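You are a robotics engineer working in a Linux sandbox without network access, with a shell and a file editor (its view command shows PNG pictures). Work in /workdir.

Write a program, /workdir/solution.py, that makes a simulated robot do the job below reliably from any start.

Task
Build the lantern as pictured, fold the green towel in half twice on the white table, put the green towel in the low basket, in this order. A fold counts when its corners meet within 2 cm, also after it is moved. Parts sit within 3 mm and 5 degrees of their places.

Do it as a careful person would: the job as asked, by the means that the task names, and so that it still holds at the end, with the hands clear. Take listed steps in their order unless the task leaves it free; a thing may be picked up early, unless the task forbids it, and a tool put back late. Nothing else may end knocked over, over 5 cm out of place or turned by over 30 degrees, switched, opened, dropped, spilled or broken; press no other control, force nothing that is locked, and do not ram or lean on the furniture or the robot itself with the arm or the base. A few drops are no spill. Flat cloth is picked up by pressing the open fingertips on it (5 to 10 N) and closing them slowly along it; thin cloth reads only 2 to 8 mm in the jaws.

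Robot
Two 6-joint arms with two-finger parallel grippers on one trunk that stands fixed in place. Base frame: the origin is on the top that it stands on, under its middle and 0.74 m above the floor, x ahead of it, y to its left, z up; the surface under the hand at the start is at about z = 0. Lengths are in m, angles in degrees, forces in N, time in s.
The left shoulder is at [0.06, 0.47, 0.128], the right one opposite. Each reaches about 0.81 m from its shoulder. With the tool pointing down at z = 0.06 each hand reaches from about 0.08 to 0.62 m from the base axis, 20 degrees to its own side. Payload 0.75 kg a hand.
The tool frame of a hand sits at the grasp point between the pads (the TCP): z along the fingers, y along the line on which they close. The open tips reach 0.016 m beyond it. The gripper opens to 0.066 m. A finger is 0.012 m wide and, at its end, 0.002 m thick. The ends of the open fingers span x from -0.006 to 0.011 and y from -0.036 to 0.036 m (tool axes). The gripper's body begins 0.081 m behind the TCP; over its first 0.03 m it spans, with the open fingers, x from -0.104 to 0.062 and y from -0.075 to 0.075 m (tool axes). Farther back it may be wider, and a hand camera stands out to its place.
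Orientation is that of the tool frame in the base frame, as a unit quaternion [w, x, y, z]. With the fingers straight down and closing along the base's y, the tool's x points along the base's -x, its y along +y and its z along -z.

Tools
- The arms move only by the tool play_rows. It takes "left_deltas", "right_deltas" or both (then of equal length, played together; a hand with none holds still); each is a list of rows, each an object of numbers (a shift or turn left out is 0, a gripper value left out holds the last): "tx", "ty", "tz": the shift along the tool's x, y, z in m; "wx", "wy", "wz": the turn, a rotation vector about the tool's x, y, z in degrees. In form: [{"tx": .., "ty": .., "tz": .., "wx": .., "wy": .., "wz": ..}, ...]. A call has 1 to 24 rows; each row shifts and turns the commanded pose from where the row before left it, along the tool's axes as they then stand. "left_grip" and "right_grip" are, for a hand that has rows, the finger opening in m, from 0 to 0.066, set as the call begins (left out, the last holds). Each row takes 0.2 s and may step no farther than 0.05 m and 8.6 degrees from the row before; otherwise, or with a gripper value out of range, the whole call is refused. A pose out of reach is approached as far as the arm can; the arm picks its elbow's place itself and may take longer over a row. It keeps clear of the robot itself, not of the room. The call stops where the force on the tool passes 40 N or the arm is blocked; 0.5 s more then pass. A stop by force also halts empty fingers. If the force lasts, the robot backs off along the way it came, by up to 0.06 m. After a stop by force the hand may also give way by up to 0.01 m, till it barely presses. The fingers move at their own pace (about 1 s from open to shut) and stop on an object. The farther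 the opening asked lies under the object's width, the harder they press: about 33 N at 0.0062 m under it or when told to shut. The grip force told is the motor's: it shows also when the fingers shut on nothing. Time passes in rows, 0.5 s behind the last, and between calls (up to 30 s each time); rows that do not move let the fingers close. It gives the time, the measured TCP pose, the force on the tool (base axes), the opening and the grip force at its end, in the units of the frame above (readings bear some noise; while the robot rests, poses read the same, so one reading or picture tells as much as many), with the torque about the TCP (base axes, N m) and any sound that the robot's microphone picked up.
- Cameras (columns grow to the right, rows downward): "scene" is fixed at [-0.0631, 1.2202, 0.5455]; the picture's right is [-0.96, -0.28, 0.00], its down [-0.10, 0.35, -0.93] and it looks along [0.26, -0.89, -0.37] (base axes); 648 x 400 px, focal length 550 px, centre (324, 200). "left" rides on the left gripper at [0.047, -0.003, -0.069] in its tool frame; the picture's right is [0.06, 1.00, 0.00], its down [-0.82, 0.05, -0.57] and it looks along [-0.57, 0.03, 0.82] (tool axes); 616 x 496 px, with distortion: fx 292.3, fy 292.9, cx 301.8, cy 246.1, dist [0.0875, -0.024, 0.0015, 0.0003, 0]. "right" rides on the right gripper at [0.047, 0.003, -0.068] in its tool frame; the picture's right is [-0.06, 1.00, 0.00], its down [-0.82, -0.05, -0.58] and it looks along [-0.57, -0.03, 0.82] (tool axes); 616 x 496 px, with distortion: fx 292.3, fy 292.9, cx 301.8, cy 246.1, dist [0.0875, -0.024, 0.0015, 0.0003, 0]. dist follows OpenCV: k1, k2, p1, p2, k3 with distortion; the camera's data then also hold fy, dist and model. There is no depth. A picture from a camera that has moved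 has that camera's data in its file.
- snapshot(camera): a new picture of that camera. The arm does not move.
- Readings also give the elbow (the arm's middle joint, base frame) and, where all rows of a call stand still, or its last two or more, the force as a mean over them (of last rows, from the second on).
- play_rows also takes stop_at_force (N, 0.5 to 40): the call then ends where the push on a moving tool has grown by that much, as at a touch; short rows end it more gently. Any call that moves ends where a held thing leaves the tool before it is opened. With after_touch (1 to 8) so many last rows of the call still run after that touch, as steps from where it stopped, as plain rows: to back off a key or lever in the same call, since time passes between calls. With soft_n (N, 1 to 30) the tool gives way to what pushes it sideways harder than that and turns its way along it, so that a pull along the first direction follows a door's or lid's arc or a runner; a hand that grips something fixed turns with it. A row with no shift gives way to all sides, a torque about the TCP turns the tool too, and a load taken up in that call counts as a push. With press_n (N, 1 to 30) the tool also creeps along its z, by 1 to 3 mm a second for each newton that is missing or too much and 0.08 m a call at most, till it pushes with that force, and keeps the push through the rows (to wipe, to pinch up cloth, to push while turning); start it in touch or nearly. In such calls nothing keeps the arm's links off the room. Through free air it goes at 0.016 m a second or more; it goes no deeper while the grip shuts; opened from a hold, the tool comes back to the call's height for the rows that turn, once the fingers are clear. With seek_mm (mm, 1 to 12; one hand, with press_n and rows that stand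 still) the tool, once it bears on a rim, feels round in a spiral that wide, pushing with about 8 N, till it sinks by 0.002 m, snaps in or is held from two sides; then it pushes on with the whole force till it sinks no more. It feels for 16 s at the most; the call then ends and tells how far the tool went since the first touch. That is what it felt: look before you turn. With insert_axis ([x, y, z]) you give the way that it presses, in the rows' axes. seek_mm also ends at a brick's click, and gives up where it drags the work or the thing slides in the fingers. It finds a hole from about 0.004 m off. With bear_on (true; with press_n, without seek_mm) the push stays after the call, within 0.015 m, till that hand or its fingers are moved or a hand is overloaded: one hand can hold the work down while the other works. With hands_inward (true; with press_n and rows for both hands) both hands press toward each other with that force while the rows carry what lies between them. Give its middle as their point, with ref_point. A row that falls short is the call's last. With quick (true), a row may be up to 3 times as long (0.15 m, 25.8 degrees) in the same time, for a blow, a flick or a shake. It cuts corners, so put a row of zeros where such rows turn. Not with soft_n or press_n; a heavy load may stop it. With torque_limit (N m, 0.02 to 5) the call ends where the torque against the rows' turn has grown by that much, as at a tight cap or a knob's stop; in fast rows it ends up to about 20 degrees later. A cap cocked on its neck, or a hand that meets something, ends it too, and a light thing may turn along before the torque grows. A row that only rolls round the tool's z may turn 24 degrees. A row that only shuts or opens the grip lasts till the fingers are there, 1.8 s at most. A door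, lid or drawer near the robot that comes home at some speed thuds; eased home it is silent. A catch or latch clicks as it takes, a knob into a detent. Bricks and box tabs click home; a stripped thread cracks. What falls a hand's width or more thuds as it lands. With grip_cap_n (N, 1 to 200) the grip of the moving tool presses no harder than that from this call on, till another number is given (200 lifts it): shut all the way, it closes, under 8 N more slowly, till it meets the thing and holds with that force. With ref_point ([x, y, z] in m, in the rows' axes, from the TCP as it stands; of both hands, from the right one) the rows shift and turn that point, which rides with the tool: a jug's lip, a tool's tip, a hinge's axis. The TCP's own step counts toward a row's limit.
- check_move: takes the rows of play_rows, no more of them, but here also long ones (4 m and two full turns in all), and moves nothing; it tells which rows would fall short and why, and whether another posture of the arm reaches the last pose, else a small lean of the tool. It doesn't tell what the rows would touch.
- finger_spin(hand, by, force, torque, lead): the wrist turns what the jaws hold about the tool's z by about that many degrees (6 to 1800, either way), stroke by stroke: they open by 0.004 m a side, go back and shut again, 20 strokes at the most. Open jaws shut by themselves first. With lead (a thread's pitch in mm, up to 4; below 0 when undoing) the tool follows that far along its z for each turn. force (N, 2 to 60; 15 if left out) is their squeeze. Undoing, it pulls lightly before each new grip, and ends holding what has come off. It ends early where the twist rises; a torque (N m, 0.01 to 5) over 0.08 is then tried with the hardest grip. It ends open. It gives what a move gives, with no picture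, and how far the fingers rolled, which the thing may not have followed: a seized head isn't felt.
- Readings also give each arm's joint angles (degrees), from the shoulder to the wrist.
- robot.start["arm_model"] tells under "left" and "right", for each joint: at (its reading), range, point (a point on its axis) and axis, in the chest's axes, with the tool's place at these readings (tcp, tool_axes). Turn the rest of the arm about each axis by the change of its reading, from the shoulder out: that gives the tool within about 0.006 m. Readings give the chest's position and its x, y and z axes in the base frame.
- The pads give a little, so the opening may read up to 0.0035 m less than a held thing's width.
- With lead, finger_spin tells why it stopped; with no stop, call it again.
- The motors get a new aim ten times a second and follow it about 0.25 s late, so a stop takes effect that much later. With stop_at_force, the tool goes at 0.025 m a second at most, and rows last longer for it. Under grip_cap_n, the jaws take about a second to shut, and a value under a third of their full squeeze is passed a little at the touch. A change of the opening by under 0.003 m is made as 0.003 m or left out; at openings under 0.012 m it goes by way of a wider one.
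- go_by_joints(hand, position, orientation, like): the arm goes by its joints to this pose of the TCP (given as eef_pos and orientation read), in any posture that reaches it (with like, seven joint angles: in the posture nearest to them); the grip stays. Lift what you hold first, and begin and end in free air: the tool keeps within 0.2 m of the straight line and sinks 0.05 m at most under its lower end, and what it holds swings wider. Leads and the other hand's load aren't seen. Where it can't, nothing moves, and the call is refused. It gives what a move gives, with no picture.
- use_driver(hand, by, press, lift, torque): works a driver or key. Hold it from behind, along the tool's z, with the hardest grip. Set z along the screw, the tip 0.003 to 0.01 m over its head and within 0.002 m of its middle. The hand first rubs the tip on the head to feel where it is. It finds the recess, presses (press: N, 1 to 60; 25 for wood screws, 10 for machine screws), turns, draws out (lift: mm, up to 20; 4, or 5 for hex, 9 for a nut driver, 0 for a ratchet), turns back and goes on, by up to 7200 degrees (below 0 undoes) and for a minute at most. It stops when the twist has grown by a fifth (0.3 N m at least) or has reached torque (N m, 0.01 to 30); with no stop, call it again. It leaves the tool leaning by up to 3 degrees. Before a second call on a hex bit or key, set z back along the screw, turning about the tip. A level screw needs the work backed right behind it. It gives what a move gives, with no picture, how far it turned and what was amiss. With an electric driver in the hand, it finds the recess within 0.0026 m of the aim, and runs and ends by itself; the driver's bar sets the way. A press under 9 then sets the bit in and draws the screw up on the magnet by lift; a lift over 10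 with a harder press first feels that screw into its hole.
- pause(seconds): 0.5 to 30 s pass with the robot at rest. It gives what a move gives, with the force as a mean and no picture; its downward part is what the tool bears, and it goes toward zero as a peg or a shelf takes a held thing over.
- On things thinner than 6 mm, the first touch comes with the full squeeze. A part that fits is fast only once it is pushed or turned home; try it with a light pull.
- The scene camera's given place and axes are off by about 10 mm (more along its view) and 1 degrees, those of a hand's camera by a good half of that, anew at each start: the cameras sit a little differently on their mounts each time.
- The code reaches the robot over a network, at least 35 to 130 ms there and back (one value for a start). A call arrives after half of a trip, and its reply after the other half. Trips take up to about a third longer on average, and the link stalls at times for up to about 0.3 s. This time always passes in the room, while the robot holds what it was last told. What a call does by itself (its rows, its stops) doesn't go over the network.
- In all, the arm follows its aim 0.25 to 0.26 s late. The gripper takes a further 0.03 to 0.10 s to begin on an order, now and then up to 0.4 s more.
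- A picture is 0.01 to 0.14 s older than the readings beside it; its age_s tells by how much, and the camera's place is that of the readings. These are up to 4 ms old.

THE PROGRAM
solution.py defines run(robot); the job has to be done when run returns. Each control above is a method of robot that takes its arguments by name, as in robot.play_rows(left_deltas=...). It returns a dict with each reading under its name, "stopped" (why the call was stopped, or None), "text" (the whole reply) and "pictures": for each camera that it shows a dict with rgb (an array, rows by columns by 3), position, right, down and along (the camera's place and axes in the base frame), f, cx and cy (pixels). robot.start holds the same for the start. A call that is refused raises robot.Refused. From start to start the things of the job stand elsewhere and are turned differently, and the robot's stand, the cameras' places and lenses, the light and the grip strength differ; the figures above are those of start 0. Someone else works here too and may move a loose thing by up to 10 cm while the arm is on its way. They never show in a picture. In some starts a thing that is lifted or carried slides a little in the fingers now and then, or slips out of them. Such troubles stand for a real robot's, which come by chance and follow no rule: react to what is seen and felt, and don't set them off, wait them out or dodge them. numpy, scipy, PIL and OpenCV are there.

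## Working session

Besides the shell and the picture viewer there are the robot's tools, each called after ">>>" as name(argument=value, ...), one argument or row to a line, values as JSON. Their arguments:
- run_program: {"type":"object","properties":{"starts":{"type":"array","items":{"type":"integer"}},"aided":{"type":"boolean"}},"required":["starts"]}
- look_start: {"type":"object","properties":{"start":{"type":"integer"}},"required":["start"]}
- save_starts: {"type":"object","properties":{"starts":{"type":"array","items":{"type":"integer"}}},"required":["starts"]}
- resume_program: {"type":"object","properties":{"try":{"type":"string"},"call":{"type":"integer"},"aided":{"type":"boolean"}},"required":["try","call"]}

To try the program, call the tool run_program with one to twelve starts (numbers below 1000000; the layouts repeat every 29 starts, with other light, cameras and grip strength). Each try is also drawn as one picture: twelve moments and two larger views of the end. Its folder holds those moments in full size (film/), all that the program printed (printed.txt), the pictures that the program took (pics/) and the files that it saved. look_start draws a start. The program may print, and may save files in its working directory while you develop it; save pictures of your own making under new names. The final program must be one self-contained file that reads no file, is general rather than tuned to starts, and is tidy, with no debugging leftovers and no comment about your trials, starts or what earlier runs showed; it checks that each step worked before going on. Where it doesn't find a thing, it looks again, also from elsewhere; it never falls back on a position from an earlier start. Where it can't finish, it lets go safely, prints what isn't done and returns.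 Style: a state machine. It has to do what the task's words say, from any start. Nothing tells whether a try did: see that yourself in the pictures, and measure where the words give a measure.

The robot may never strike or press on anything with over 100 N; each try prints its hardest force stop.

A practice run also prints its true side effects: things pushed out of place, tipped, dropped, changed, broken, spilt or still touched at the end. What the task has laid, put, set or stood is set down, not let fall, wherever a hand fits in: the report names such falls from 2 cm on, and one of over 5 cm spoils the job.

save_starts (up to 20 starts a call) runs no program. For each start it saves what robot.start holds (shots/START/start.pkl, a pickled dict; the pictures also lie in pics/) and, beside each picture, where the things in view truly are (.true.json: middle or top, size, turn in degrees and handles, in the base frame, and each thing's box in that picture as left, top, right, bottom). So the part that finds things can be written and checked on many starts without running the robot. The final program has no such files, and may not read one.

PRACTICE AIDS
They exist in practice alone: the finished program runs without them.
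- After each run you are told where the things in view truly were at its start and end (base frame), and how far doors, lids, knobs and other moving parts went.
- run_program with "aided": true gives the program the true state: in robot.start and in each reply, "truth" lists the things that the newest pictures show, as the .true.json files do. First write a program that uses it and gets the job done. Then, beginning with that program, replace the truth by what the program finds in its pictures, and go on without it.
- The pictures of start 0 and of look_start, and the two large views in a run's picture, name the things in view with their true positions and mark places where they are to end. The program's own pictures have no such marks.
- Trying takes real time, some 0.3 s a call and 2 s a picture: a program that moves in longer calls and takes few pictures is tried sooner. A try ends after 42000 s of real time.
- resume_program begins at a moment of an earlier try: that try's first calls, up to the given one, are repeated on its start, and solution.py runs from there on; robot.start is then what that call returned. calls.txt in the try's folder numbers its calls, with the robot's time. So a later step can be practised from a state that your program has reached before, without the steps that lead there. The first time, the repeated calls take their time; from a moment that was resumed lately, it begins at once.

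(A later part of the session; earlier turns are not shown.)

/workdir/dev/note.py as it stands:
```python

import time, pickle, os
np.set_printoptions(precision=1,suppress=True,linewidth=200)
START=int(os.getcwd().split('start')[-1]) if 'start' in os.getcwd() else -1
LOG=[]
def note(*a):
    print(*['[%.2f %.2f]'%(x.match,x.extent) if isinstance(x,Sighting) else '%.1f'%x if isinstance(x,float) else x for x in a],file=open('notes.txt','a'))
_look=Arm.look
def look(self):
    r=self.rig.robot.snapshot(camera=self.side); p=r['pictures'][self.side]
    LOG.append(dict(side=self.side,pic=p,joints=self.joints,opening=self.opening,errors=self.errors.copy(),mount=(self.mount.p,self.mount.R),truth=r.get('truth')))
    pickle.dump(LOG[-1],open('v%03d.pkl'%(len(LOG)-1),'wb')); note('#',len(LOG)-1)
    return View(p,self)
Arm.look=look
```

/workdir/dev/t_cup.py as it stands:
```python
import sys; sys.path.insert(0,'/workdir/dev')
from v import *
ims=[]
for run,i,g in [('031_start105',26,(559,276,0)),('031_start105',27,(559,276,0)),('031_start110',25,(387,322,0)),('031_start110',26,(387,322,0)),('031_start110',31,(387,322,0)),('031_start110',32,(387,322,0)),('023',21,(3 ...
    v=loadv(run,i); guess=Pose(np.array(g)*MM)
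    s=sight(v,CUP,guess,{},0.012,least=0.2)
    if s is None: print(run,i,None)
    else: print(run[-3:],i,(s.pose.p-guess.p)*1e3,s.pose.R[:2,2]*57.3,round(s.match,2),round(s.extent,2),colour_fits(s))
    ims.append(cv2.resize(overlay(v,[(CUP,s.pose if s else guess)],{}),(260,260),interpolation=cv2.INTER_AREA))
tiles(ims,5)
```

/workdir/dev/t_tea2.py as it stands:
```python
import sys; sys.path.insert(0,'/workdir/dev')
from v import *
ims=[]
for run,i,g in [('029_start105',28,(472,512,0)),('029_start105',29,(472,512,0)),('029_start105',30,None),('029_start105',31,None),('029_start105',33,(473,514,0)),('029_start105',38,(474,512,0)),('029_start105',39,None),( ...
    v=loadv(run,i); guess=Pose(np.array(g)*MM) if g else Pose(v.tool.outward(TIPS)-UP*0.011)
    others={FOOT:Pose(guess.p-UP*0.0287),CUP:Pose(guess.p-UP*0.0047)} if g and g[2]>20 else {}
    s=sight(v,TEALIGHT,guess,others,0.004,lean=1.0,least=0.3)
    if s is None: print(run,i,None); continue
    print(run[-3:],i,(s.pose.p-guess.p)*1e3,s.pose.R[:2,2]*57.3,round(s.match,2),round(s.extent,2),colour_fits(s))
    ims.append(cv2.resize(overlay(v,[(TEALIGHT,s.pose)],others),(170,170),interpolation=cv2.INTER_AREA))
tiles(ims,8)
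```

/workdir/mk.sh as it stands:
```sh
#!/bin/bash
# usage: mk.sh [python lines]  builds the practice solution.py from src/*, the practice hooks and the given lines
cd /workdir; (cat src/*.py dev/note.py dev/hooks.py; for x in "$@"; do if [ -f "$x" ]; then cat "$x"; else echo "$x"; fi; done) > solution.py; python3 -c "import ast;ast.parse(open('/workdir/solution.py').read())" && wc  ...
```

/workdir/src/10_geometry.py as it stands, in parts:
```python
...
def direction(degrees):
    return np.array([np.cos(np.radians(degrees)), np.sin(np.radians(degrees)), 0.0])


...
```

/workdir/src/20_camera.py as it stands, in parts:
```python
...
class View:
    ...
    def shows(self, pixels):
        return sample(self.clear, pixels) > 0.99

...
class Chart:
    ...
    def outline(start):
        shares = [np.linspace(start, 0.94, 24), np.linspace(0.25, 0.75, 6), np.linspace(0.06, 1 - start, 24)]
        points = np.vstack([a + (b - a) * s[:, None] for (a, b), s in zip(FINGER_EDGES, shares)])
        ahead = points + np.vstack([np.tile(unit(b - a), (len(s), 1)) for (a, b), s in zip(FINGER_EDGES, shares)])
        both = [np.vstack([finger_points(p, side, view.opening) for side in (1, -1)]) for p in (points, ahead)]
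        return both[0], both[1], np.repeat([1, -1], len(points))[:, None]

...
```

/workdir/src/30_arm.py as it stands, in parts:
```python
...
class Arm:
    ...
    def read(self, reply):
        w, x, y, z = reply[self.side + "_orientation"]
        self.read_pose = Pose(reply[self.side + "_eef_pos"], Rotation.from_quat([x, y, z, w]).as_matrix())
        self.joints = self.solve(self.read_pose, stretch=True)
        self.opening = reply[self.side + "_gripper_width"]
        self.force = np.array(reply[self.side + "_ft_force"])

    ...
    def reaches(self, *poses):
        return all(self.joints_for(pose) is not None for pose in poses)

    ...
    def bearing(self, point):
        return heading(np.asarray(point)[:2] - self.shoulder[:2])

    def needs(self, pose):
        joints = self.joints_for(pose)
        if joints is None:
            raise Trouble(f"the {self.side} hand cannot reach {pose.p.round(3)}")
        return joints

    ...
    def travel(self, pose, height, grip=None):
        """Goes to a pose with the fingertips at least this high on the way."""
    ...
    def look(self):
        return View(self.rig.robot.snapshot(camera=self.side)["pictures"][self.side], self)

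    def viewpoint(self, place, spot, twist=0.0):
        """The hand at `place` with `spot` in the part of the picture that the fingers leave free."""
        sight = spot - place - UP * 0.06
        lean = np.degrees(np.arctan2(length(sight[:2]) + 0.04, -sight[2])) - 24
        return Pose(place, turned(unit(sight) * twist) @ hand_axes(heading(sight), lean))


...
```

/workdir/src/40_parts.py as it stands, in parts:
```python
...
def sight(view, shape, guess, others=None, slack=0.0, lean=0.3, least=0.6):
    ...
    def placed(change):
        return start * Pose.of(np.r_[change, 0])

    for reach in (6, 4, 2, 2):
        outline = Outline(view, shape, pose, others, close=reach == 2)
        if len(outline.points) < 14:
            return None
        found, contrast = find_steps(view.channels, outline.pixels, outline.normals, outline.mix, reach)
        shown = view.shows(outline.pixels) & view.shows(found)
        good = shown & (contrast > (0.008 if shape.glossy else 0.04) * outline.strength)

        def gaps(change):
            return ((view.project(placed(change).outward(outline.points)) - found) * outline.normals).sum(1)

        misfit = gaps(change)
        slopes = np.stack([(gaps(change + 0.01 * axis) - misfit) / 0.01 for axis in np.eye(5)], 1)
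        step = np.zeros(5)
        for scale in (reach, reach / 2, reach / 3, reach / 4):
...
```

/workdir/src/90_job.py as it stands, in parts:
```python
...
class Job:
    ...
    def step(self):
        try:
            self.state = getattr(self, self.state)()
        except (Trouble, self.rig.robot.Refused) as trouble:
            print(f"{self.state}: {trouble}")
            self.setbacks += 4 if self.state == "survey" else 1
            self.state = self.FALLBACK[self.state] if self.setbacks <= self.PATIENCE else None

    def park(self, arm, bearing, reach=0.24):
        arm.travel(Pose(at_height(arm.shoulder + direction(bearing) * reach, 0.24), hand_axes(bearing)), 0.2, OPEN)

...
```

```bash
cd /workdir && python3 - <<'EOF'
p='src/40_parts.py'; s=open(p).read()
s=s.replace('''        shown = view.shows(outline.pixels) & view.shows(found)
''','''        found -= outline.normals * outline.mix[:, 3:]          # a colour spreads by about a pixel
        shown = view.shows(outline.pixels) & view.shows(found)
''')
open(p,'w').write(s)
EOF
python3 dev/t_cup.py | cut -c1-60; python3 dev/t_tea2.py | cut -c1-60 | head -6; cat dev/cloth_lib.py dev/exp_cloth4.py dev/exp_cloth8.py dev/show.py dev/common.py
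```

```text
105 26 [ 2.23 -1.87  1.1 ] [ 0.   -0.02] 0.97 0.97 True
105 27 [ 2.12 -1.76  0.16] [ 0.08 -0.1 ] 0.89 0.87 True
110 25 [ 0.9   0.61 -0.49] [-0.01  0.01] 1.0 1.0 True
110 26 [ 1.75 -1.04 -2.78] [ 0.   -0.06] 0.97 0.97 True
110 31 [ 1.28  0.65 -0.46] [-0.02  0.02] 1.0 1.0 True
110 32 [0.53 0.57 0.36] [-0.03 -0.  ] 1.0 1.0 True
023 21 [ 0.74  0.52 -0.79] [-0.03 -0.  ] 1.0 1.0 True
023 22 [ 0.69  0.37 -1.21] [-0.13 -0.05] 0.99 0.99 True
101 34 [ 0.99 -0.23 -0.65] [-0.  0.] 1.0 1.0 True
101 35 [ 0.5  -0.16 -0.55] [-0.01 -0.01] 0.98 0.98 True
105 28 [-0.52  0.25  0.13] [0.42 0.51] 0.99 0.99 True
105 29 [-1.08 -0.14  1.12] [-0.47  0.28] 0.94 0.94 True
105 30 [0.23 1.1  1.44] [ 0.02 -0.03] 1.0 0.67 False
105 31 [0.77 0.22 1.97] [-1.57 -0.56] 0.93 0.6 True
105 33 [-1.09 -0.24  1.29] [0.45 0.58] 0.79 0.79 True
105 38 [-1.61  2.04  0.65] [-0.25 -0.86] 0.98 0.98 True

def tips(point,z,yaw,lean=0.0):
    R=hand_axes(yaw,lean); return Pose(at_height(point,z)-R[:,2]*0.016,R)
def tipz(a): return (a.pose.p+a.pose.R[:,2]*0.016)[2]
def straddle(a,corner,out,yaw,lean,upper,inset=0.015):
    p=corner-direction(out)*inset
    a.go(tips(p,0.09,yaw,lean),grip=0.05)
    a.move(tips(p,0.025,yaw,lean),step=0.015)
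    a.move(tips(p,-0.004,yaw,lean),step=0.003,free=False); z0=tipz(a); f=a.force[2]
    for rise in ((0.002,0.0005,-0.002) if upper else (-0.003,-0.006)):
        a.move(tips(p,z0+rise,yaw,lean),step=0.001,free=False); z1=tipz(a)
        a.hold_still(6,grip=0)
        print(a.side,'touch %.1f F %.1f, shut at %.1f, w %.1f'%(z0*1e3,f,z1*1e3,a.opening*1e3))
        if a.opening>0.002: return p
        a.play(a.line(tips(p,z0+0.012,yaw,lean))+[None]*3,grip=0.05)
    raise Trouble('no grip')
def arc(p,q,height,yaws,leans,z1=0.012,n=14):
    out=[]
    for s in np.linspace(0,1,n+1)[1:]:
        u=(1-np.cos(np.pi*s))/2
        out.append(tips(p+(q-p)*u,height*np.sin(np.pi*s)+0.004+(z1-0.004)*s,yaws[0]+(yaws[1]-yaws[0])*u,leans[0]+(leans[1]-leans[0])*u))
    return out
def release(*arms):
    rig=arms[0].rig
    rig.play({a:[None]*4 for a in arms},{a:0.045 for a in arms},free=False)
    rig.play({a:a.line(a.true_pose(a.aim).shifted(UP*0.07),step=0.015) for a in arms},{})
def corners(robot,tag=''):
    return np.array(towel_truth(robot,tag=tag)['own_corners'])

def tip_pose(p,R): return Pose(p-R[:,2]*0.016,R)
def carry(a,apex,end,spin,trail,motion,n=8):
    """tips from where they are over apex to end; the hand spins about z and pitches so that the tips trail"""
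    P=a.true_pose(a.aim); p=P.p+P.R[:,2]*0.016; axis=direction(motion+90); out=[]
    for i in range(1,2*n+1):
        s=i/(2*n); q=p+(apex-p)*i/n if i<=n else apex+(end-apex)*(i-n)/n
        out.append(a.needs(tip_pose(q,turned(axis*trail*s)@about_z(spin*min(1,2*s))@P.R)))
    return out
def pinch_top(a,p,yaw,lean,w=0.05,n=6):
    a.go(tips(p,0.09,yaw,lean),grip=w)
    a.move(tips(p,0.025,yaw,lean),step=0.015)
    a.hold_still(10,press_n=n); z=tipz(a)
    a.hold_still(8,grip=0,press_n=n); print('pinch at %.1f w %.1f'%(z*1e3,a.opening*1e3))
def from_above(a,p,yaw,lean,z,want):
    a.go(tips(p,0.09,yaw,lean),grip=0.05)
    a.move(tips(p,0.035,yaw,lean),step=0.015)
    for z in np.arange(z,-0.01,-0.002):
        a.move(tips(p,z,yaw,lean),step=0.003,free=False); z1=tipz(a)
        a.hold_still(6,grip=0); print('shut at %.1f, w %.1f F %.1f'%(z1*1e3,a.opening*1e3,a.force[2]))
        if a.opening>want: return
        a.play(a.line(tips(p,z+0.008,yaw,lean))+[None]*3,grip=0.05,free=False)
def pinch_top(a,p,yaw,lean,w=0.05,depth=0.008):
    a.go(tips(p,0.09,yaw,lean),grip=w)
    a.move(tips(p,0.025,yaw,lean),step=0.015)
    a.move(tips(p,0.005-depth,yaw,lean),step=0.003,free=False); z=tipz(a); f=a.force[2]
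    a.hold_still(7,grip=0); print('pinch at %.1f F %.1f w %.1f'%(z*1e3,f,a.opening*1e3))
def brief(robot,tag):
    t=thing(robot.snapshot(camera='scene'),'green towel'); c=np.array(t['own_corners'])
    print(tag,' '.join('%d,%d,%d'%tuple(np.round(p*1e3)) for p in c),'top',t['top_z'],t['lies_open']); return c
corners=lambda robot,tag='':brief(robot,tag)
def within_reach(a,p,R):
    for extra in range(0,60,1):
        P=tip_pose(p,turned(direction(a.bearing(p)-90)*extra)@R); q=a.joints_for(P)
        if q is not None and q[2]>36: return q
    raise Trouble('reach')
def track(a,stops,step=0.025,counts=None):
    """stops: (tips, R)"""
    P=a.true_pose(a.aim); last=Pose(P.p+P.R[:,2]*0.016,P.R); out=[]
    for (p,R),n in zip(stops,counts):
        goal=Pose(p,R)
        out+=[within_reach(a,x.p,x.R) for x in (last.toward(goal,(i+1)/n) for i in range(n))]; last=goal
    return out
def tip_at(a): return (a.pose.p+a.pose.R[:,2]*0.016)*1e3
def straddle(a,corner,out,yaw,lean,upper,inset=0.015,w=0.05,want=0.002):
    p=corner-direction(out)*inset
    a.go(tips(p,0.09,yaw,lean),grip=w)
    a.move(tips(p,0.035,yaw,lean),step=0.015)
    a.move(tips(p,(0.004 if upper==2 else -0.003),yaw,lean),step=0.003,free=False); z0=tipz(a); f=a.force[2]
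    for rise in ((0.002,0.0005,-0.002) if upper else (-0.003,-0.006)):
        a.move(tips(p,z0+rise,yaw,lean),step=0.001,free=False); z1=tipz(a)
        a.hold_still(6,grip=0)
        print(a.side,'touch %.1f F %.1f, shut at %.1f, w %.1f'%(z0*1e3,f,z1*1e3,a.opening*1e3))
        if a.opening>want: return p
        a.play(a.line(tips(p,z0+0.012,yaw,lean))+[None]*3,grip=w)
    raise Trouble('no grip')
def run(robot):
    rig=Rig(robot); L,R=rig.left,rig.right
    for a in (L,R): a.errors[:6]=OFF13[a.side]
    c=corners(robot)
    d=heading(c[2]-c[0])+np.degrees(np.arctan2(.3,.45)); flat=c[0]+direction(d)*0.45
    R.go(Pose([0.25,-0.15,0.15],hand_axes(55,20)))
    m=heading(flat-c[3]); p=straddle(L,c[3],m+180,wrapped(m+180),20,True)
    h=length(flat-c[3])/2
    path=carry(L,at_height((flat+c[3])/2,h-0.025),at_height(flat-direction(m)*0.05,0.012),0,15,m)
    L.play(path[:8]); corners(robot,'apex'); L.play(path[8:]); corners(robot,'end'); print(L.pose.p+L.pose.R[:,2]*TIP,flat); release(L)
    c=corners(robot,'c3')
    d=heading(c[3]-c[0]); u,v=direction(d),direction(d-90); f1=c[0]+v*0.3
    straddle(L,c[2],d-45,wrapped(d-45+180),0,False)
    m=heading(f1-c[1]); straddle(R,c[1],m+180,m,0,True)
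    ins=0.015/2**.5
    pl=carry(L,at_height((c[2]+c[3])/2-u*(ins+0.004),0.13),at_height(c[3]+v*0.045-u*(ins+0.004),0.015),0,35,d+90)
    pr=carry(R,at_height((f1+c[0])/2+u*(ins+0.002),0.135),at_height(c[0]+(u+v)*ins,0.012),wrapped(d-45-m),0,d+90)
    for k in range(4):
        rig.play({L:pl[4*k:4*k+4],R:pr[4*k:4*k+4]},{}); corners(robot,'f%d'%k)
    print([a.pose.p+a.pose.R[:,2]*TIP for a in (L,R)],L.opening,R.opening)
    release(L,R); corners(robot,'fold1'); L.look(); R.look()
def run(robot):
    rig=dev_rig(robot); L,R=rig.left,rig.right
    rig.play({a:a.line(a.pose.shifted(UP*0.03)) for a in (L,R)},{})
    c=corners(robot)
    d=heading(c[3]-c[0]); u,v=direction(d),direction(d-90)
    pl=straddle(L,c[3],d+55,d+45,-20,False,inset=0.03,w=0.066); L.look()
    pr=straddle(R,c[3]+v*0.15,d-45,d-45,20,False,inset=0.02,w=0.06); R.look(); corners(robot,'pinched')
    def both(s,z,trail,n):
        T=turned(direction(d-90)*trail)
        r=rig.play({L:track(L,[(at_height(pl+u*s,z),T@hand_axes(d+45,-20))],counts=[n]),R:track(R,[(at_height(pr+u*s,z),T@hand_axes(d-45,10))],counts=[n])},{})
        print(tip_at(L),tip_at(R),L.opening,R.opening,r['stopped'],[k for k in r if 'reach' in k]); corners(robot,'at %.2f'%s)
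    both(0.02,0.1,0,5); both(0.09,0.19,10,7); both(-0.01,0.2,20,6); both(-0.15,0.06,40,9)
    release(L,R); corners(robot,'rough'); L.look(); R.look()
    rig.play({L:L.swing(Pose([0.3,0.25,0.2],hand_axes(-80))),R:R.swing(Pose([0.28,-0.16,0.16],hand_axes(80)))},{L:0.066,R:0.066}); R.look(); L.look()
import sys,glob,cv2; sys.path.insert(0,'/workdir/dev')
from montage import montage
# show.py cols scale glob...
fs=[f for g in sys.argv[3:] for f in sorted(glob.glob(g)) if '/000_' not in f]
montage([cv2.imread(f) if 'scene' in f or 'pics' not in f else cv2.rotate(cv2.imread(f),cv2.ROTATE_180) for f in fs],int(sys.argv[1]),'/workdir/out/m.png',float(sys.argv[2]),[f.split('/')[1][-7:]+' '+f.split('/')[-1][:-4] for f in fs])

import time, pickle
np.set_printoptions(precision=3,suppress=True,linewidth=200)
OFF13={'left':[-1.46,-0.42,0.6,3.12,-1.51,-1.8],'right':[0,0.65,-0.25,-1.56,2.1,-0.35]}
def thing(reply,name):
    t=reply.get('truth')
    if isinstance(t,dict): t=t['things']
    return next((x for x in t or [] if x['name']==name),None)
def towel_truth(robot,cam='scene',tag=''):
    t=thing(robot.snapshot(camera=cam),'green towel')
    if t: print(tag,'towel',{k:v for k,v in t.items() if k not in('name','box','corners')})
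    return t
def say(tag,a,r):
    print(tag,'t',r['t'],'p',a.pose.p*1e3,'aim err',(a.read_pose.p-a.chain(a.aim).p)*1e3,'F',a.force,'w',a.opening,r[a.side+'_grasp_force'],r['stopped'],[ (k,r[k]) for k in r if k not in a.rig.robot.start and 'mean force' not in k and 'allow a turn' not in k])
import os
START=int(os.getcwd().split('start')[-1]) if 'start' in os.getcwd() else -1
def settle(a,pose,tol=0.0006,n=5):
    for i in range(n):
        a.move(pose.shifted(UP*0.006),pose,step=0.004)
        if abs(a.pose.p[2]-pose.p[2])<tol and length(a.pose.p-pose.p)<0.003: break
    return i
def dev_rig(robot):
    now=robot.start
    if 'arm_model' not in now or 'left' not in now['pictures']: robot.start=pickle.load(open(f'/workdir/shots/{START%29}/start.pkl','rb'))
    rig=Rig(robot)
    for a in (rig.left,rig.right): a.read(now); a.restart(); a.errors[:6]=OFF13[a.side]
    return rig
```

```bash
cd /workdir && cat > dev/exp_tv.py <<'EOF'
def PATCH(job):
    def place_foot():
        L,R=job.rig.left,job.rig.right; mid=np.array([0.38,job.lantern.ground.towel_side-0.235,0]); note('mid',mid*1e3)
        for a,spots in ((R,[(-0.15,-0.15,0.30),(-0.05,-0.05,0.28),(0.08,-0.18,0.26),(0.10,-0.06,0.16),(-0.02,-0.12,0.16),(-0.15,0.05,0.2)]),(L,[(-0.15,0.22,0.30),(0.0,0.2,0.26),(-0.17,0.05,0.24),(-0.05,0.05,0.16)])):
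            for s in spots:
                for k in range(10):
                    p=mid+s-direction(a.bearing(mid+s))*0.02*k
                    P=a.viewpoint(p,mid+[0.02,0,0])
                    if a.reaches(P) and a.needs(P)[2]>34: a.travel(P,0.16); a.look(); break
                else: note('no',s)
            job.park(a,40 if a is R else 0)
        print(job.rig.robot.snapshot(camera='scene')['t'] if 0 else '')
    job.place_foot=place_foot
    job.step(); job.step(); job.state=None
EOF
./mk.sh dev/exp_tv.py
```

```text
1350 solution.py
```

>>> run_program(
  starts=[111,112,113,135],
)

```text
start 111: the program crashed; ended at 111 s after 62 calls; force stops 0; side effects: none; picture: runs/032_start111/film.png
truly, at the start (base frame, m): lantern foot middle [0.192, 0.168, 0.015], turned -65.0 degrees; lantern cup middle [0.369, 0.345, 0.007], turned 60.0 degrees; lantern tealight middle [0.128, 0.282, 0.009], turned -21.0 degrees; lantern glass middle [0.461, 0.279, 0.035], turned 0.0 degrees; lantern band middle [0.237, 0.439, 0.008], turned 59.0 degrees; lantern crown middle [0.489, 0.186, 0.013], turned -71.0 degrees; green towel middle [0.331, -0.11, 0.004], its own corners [[0.196, -0.343, 0.003], [0.338, -0.219, 0.008], [0.451, 0.131, 0.003], [0.363, -0.051, 0.008]], 81% lying open; white table top [0.35, -0.1, 0.0], turned -90.0 degrees; low basket top [0.384, -0.467, 0.004], turned -91.0 degrees; leaflet middle [0.655, -0.106, 0.133], turned -93.0 degrees; laundry powder box middle [0.7, 0.25, 0.118], turned -90.0 degrees; low basket middle [0.384, -0.467, 0.034], turned -91.0 degrees
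truly, at the end (base frame, m): lantern foot middle [0.192, 0.168, 0.015], turned -65.0 degrees; lantern cup middle [0.369, 0.345, 0.007], turned 60.0 degrees; lantern tealight middle [0.128, 0.282, 0.009], turned -21.0 degrees; lantern glass middle [0.461, 0.279, 0.035], turned 0.0 degrees; lantern band middle [0.237, 0.439, 0.008], turned 59.0 degrees; lantern crown middle [0.489, 0.186, 0.013], turned -71.0 degrees; green towel middle [0.331, -0.11, 0.004], its own corners [[0.196, -0.343, 0.003], [0.338, -0.219, 0.008], [0.451, 0.131, 0.003], [0.363, -0.051, 0.008]], 81% lying open; white table top [0.35, -0.1, 0.0], turned -90.0 degrees; low basket top [0.384, -0.467, 0.004], turned -91.0 degrees; low basket middle [0.384, -0.467, 0.034], turned -91.0 degrees; parts bin middle [0.65, 0.46, 0.063], turned -90.0 degrees; parts bin middle [0.395, -0.66, 0.063], turned -90.0 degrees
truly, parts that move: washing machine start button slides from 0 (shut) to 2 (open) mm: -0 at the start, -0 to -0 on the way, -0 at the end

Traceback (most recent call last):
  File "solution.py", line 1336, in run
    Pick(open('ck%03d.pkl'%robot.n,'wb')).dump(job); note('== end',job.state,'call',robot.n,'real',int(time.time()-t0))
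    ~~~~~~~~~~~~~~~~~~~~~~~~~~~~~~~~~~~~~~~~~~^^^^^
AttributeError: Can't get local object 'PATCH.<locals>.place_foot'

start 112: the program crashed; ended at 105 s after 60 calls; force stops 0; side effects: none; picture: runs/032_start112/film.png
truly, at the start (base frame, m): lantern foot middle [0.134, 0.111, 0.015], turned 167.0 degrees; lantern cup middle [0.119, 0.276, 0.007], turned 29.0 degrees; lantern tealight middle [0.248, 0.256, 0.009], turned -6.0 degrees; lantern glass middle [0.459, 0.257, 0.035], turned -156.0 degrees; lantern band middle [0.44, 0.422, 0.008], turned 60.0 degrees; lantern crown middle [0.312, 0.145, 0.013], turned -166.0 degrees; green towel middle [0.36, -0.116, 0.004], its own corners [[0.228, -0.35, 0.003], [0.368, -0.225, 0.008], [0.476, 0.127, 0.003], [0.391, -0.057, 0.008]], 81% lying open; white table top [0.35, -0.1, 0.0], turned -90.0 degrees; low basket top [0.382, -0.455, 0.004], turned -92.0 degrees; leaflet middle [0.637, -0.079, 0.133], turned -87.0 degrees; low basket middle [0.382, -0.455, 0.034], turned -92.0 degrees; laundry powder box middle [0.7, 0.25, 0.118], turned -90.0 degrees
truly, at the end (base frame, m): lantern foot middle [0.134, 0.111, 0.015], turned 167.0 degrees; lantern cup middle [0.119, 0.276, 0.007], turned 29.0 degrees; lantern tealight middle [0.248, 0.256, 0.009], turned -6.0 degrees; lantern glass middle [0.459, 0.257, 0.035], turned -156.0 degrees; lantern band middle [0.44, 0.422, 0.008], turned 60.0 degrees; lantern crown middle [0.312, 0.145, 0.013], turned -166.0 degrees; green towel middle [0.36, -0.116, 0.004], its own corners [[0.228, -0.35, 0.003], [0.368, -0.225, 0.008], [0.476, 0.127, 0.003], [0.391, -0.057, 0.008]], 81% lying open; white table top [0.35, -0.1, 0.0], turned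 -90.0 degrees; low basket top [0.382, -0.455, 0.004], turned -92.0 degrees; low basket middle [0.382, -0.455, 0.034], turned -92.0 degrees; parts bin middle [0.65, 0.46, 0.063], turned -90.0 degrees; parts bin middle [0.395, -0.66, 0.063], turned -90.0 degrees
truly, parts that move: washing machine start button slides from 0 (shut) to 2 (open) mm: -0 at the start, -0 to -0 on the way, -0 at the end; washing machine power button slides from 0 (shut) to 2 (open) mm: -0 at the start, -0 to -0 on the way, -0 at the end

Traceback (most recent call last):
  File "solution.py", line 1336, in run
    Pick(open('ck%03d.pkl'%robot.n,'wb')).dump(job); note('== end',job.state,'call',robot.n,'real',int(time.time()-t0))
    ~~~~~~~~~~~~~~~~~~~~~~~~~~~~~~~~~~~~~~~~~~^^^^^
AttributeError: Can't get local object 'PATCH.<locals>.place_foot'

start 113: the program crashed; ended at 139 s after 82 calls; force stops 0; side effects: none; picture: runs/032_start113/film.png
truly, at the start (base frame, m): lantern foot middle [0.25, 0.51, 0.015], turned 92.0 degrees; lantern cup middle [0.289, 0.637, 0.007], turned 18.0 degrees; lantern tealight middle [0.455, 0.515, 0.009], turned 28.0 degrees; lantern glass middle [0.413, 0.386, 0.035], turned -54.0 degrees; lantern band middle [0.353, 0.486, 0.008], turned -2.0 degrees; lantern crown middle [0.24, 0.386, 0.013], turned 20.0 degrees; green towel middle [0.371, 0.088, 0.004], its own corners [[0.237, -0.146, 0.003], [0.378, -0.021, 0.008], [0.489, 0.33, 0.003], [0.402, 0.147, 0.008]], 81% lying open; white table top [0.35, 0.1, 0.0], turned -90.0 degrees; parts bin middle [0.395, -0.46, 0.063], turned -90.0 degrees; low basket middle [0.35, -0.254, 0.034], turned -90.0 degrees; parts bin middle [0.65, -0.46, 0.063], turned -90.0 degrees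; fabric softener middle [0.7, -0.25, 0.132], turned -90.0 degrees
truly, at the end (base frame, m): lantern foot middle [0.25, 0.51, 0.015], turned 92.0 degrees; lantern cup middle [0.289, 0.637, 0.007], turned 18.0 degrees; lantern tealight middle [0.455, 0.515, 0.009], turned 28.0 degrees; lantern glass middle [0.413, 0.386, 0.035], turned -54.0 degrees; lantern band middle [0.353, 0.486, 0.008], turned -2.0 degrees; lantern crown middle [0.24, 0.386, 0.013], turned 20.0 degrees; green towel middle [0.371, 0.088, 0.004], its own corners [[0.237, -0.146, 0.003], [0.378, -0.021, 0.008], [0.489, 0.33, 0.003], [0.402, 0.147, 0.008]], 81% lying open; white table top [0.35, 0.1, 0.0], turned -90.0 degrees; low basket top [0.35, -0.254, 0.004], turned -90.0 degrees; low basket middle [0.35, -0.254, 0.034], turned -90.0 degrees; parts bin middle [0.395, -0.46, 0.063], turned -90.0 degrees; laundry powder box middle [0.7, 0.45, 0.118], turned -90.0 degrees

Traceback (most recent call last):
  File "solution.py", line 1336, in run
    Pick(open('ck%03d.pkl'%robot.n,'wb')).dump(job); note('== end',job.state,'call',robot.n,'real',int(time.time()-t0))
    ~~~~~~~~~~~~~~~~~~~~~~~~~~~~~~~~~~~~~~~~~~^^^^^
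AttributeError: Can't get local object 'PATCH.<locals>.place_foot'

start 135: the program crashed; ended at 103 s after 60 calls; force stops 0; side effects: none; picture: runs/032_start135/film.png
truly, at the start (base frame, m): lantern foot middle [0.106, 0.314, 0.015], turned 138.0 degrees; lantern cup middle [0.279, 0.53, 0.007], turned 154.0 degrees; lantern tealight middle [0.551, 0.475, 0.009], turned -55.0 degrees; lantern glass middle [0.467, 0.395, 0.035], turned 24.0 degrees; lantern band middle [0.285, 0.616, 0.008], turned -81.0 degrees; lantern crown middle [0.273, 0.359, 0.013], turned 15.0 degrees; green towel middle [0.384, 0.084, 0.004], its own corners [[0.235, -0.141, 0.003], [0.385, -0.026, 0.008], [0.519, 0.317, 0.003], [0.42, 0.14, 0.008]], 81% lying open; white table top [0.35, 0.1, 0.0], turned -90.0 degrees; low basket top [0.371, -0.259, 0.004], turned -92.0 degrees; parts bin middle [0.395, -0.46, 0.063], turned -90.0 degrees; low basket middle [0.371, -0.259, 0.034], turned -92.0 degrees; parts bin middle [0.65, -0.46, 0.063], turned -90.0 degrees; lid middle [0.7, -0.25, 0.249], turned -90.0 degrees; fabric softener middle [0.7, -0.25, 0.132], turned -90.0 degrees
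truly, at the end (base frame, m): lantern foot middle [0.106, 0.314, 0.015], turned 138.0 degrees; lantern cup middle [0.279, 0.53, 0.007], turned 154.0 degrees; lantern tealight middle [0.551, 0.475, 0.009], turned -55.0 degrees; lantern glass middle [0.467, 0.395, 0.035], turned 24.0 degrees; lantern band middle [0.285, 0.616, 0.008], turned -81.0 degrees; lantern crown middle [0.273, 0.359, 0.013], turned 15.0 degrees; green towel middle [0.384, 0.084, 0.004], its own corners [[0.235, -0.141, 0.003], [0.385, -0.026, 0.008], [0.519, 0.317, 0.003], [0.42, 0.14, 0.008]], 81% lying open; white table top [0.35, 0.1, 0.0], turned -90.0 degrees; low basket top [0.371, -0.259, 0.004], turned -92.0 degrees; low basket middle [0.371, -0.259, 0.034], turned -92.0 degrees; parts bin middle [0.395, -0.46, 0.063], turned -90.0 degrees; laundry powder box middle [0.7, 0.45, 0.118], turned -90.0 degrees

Traceback (most recent call last):
  File "solution.py", line 1336, in run
    Pick(open('ck%03d.pkl'%robot.n,'wb')).dump(job); note('== end',job.state,'call',robot.n,'real',int(time.time()-t0))
    ~~~~~~~~~~~~~~~~~~~~~~~~~~~~~~~~~~~~~~~~~~^^^^^
AttributeError: Can't get local object 'PATCH.<locals>.place_foot'
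```

```bash
cd /workdir && ls && ls src dev && wc -l src/* && cat mk.sh && ls -d */032* 2>/dev/null; ls | head -50
```

```text
dev
mk.sh
out
pics
runs
shots
solution.py
src
start0
dev:
base0.py
cal1.py
cal2.py
cal3.py
cal4.py
cal5.py
cal6.py
cloth_lib.py
common.py
data.py
exp_band.py
exp_cloth1.py
exp_cloth2.py
exp_cloth3.py
exp_cloth4.py
exp_cloth5.py
exp_cloth6.py
exp_cloth7.py
exp_cloth8.py
exp_fine.py
exp_fric.py
exp_l1.py
exp_step.py
exp_tv.py
hooks.py
kin0.py
lib.py
montage.py
n.sh
note.py
p_band.py
show.py
t_cal.py
t_cal2.py
t_col.py
t_cup.py
t_p2.py
t_parts.py
t_rims.py
t_survey.py
t_tea.py
t_tea2.py
truth.py
v.py
vis0.py
vv.py

src:
10_geometry.py
20_camera.py
30_arm.py
40_parts.py
50_lantern.py
90_job.py
  101 src/10_geometry.py
  159 src/20_camera.py
  241 src/30_arm.py
  278 src/40_parts.py
  429 src/50_lantern.py
   82 src/90_job.py
 1290 total
#!/bin/bash
# usage: mk.sh [python lines]  builds the practice solution.py from src/*, the practice hooks and the given lines
cd /workdir; (cat src/*.py dev/note.py dev/hooks.py; for x in "$@"; do if [ -f "$x" ]; then cat "$x"; else echo "$x"; fi; done) > solution.py; python3 -c "import ast;ast.parse(open('/workdir/solution.py').read())" && wc -l solution.py
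runs/032_start111
runs/032_start112
runs/032_start113
runs/032_start135
dev
mk.sh
out
pics
runs
shots
solution.py
src
start0
```

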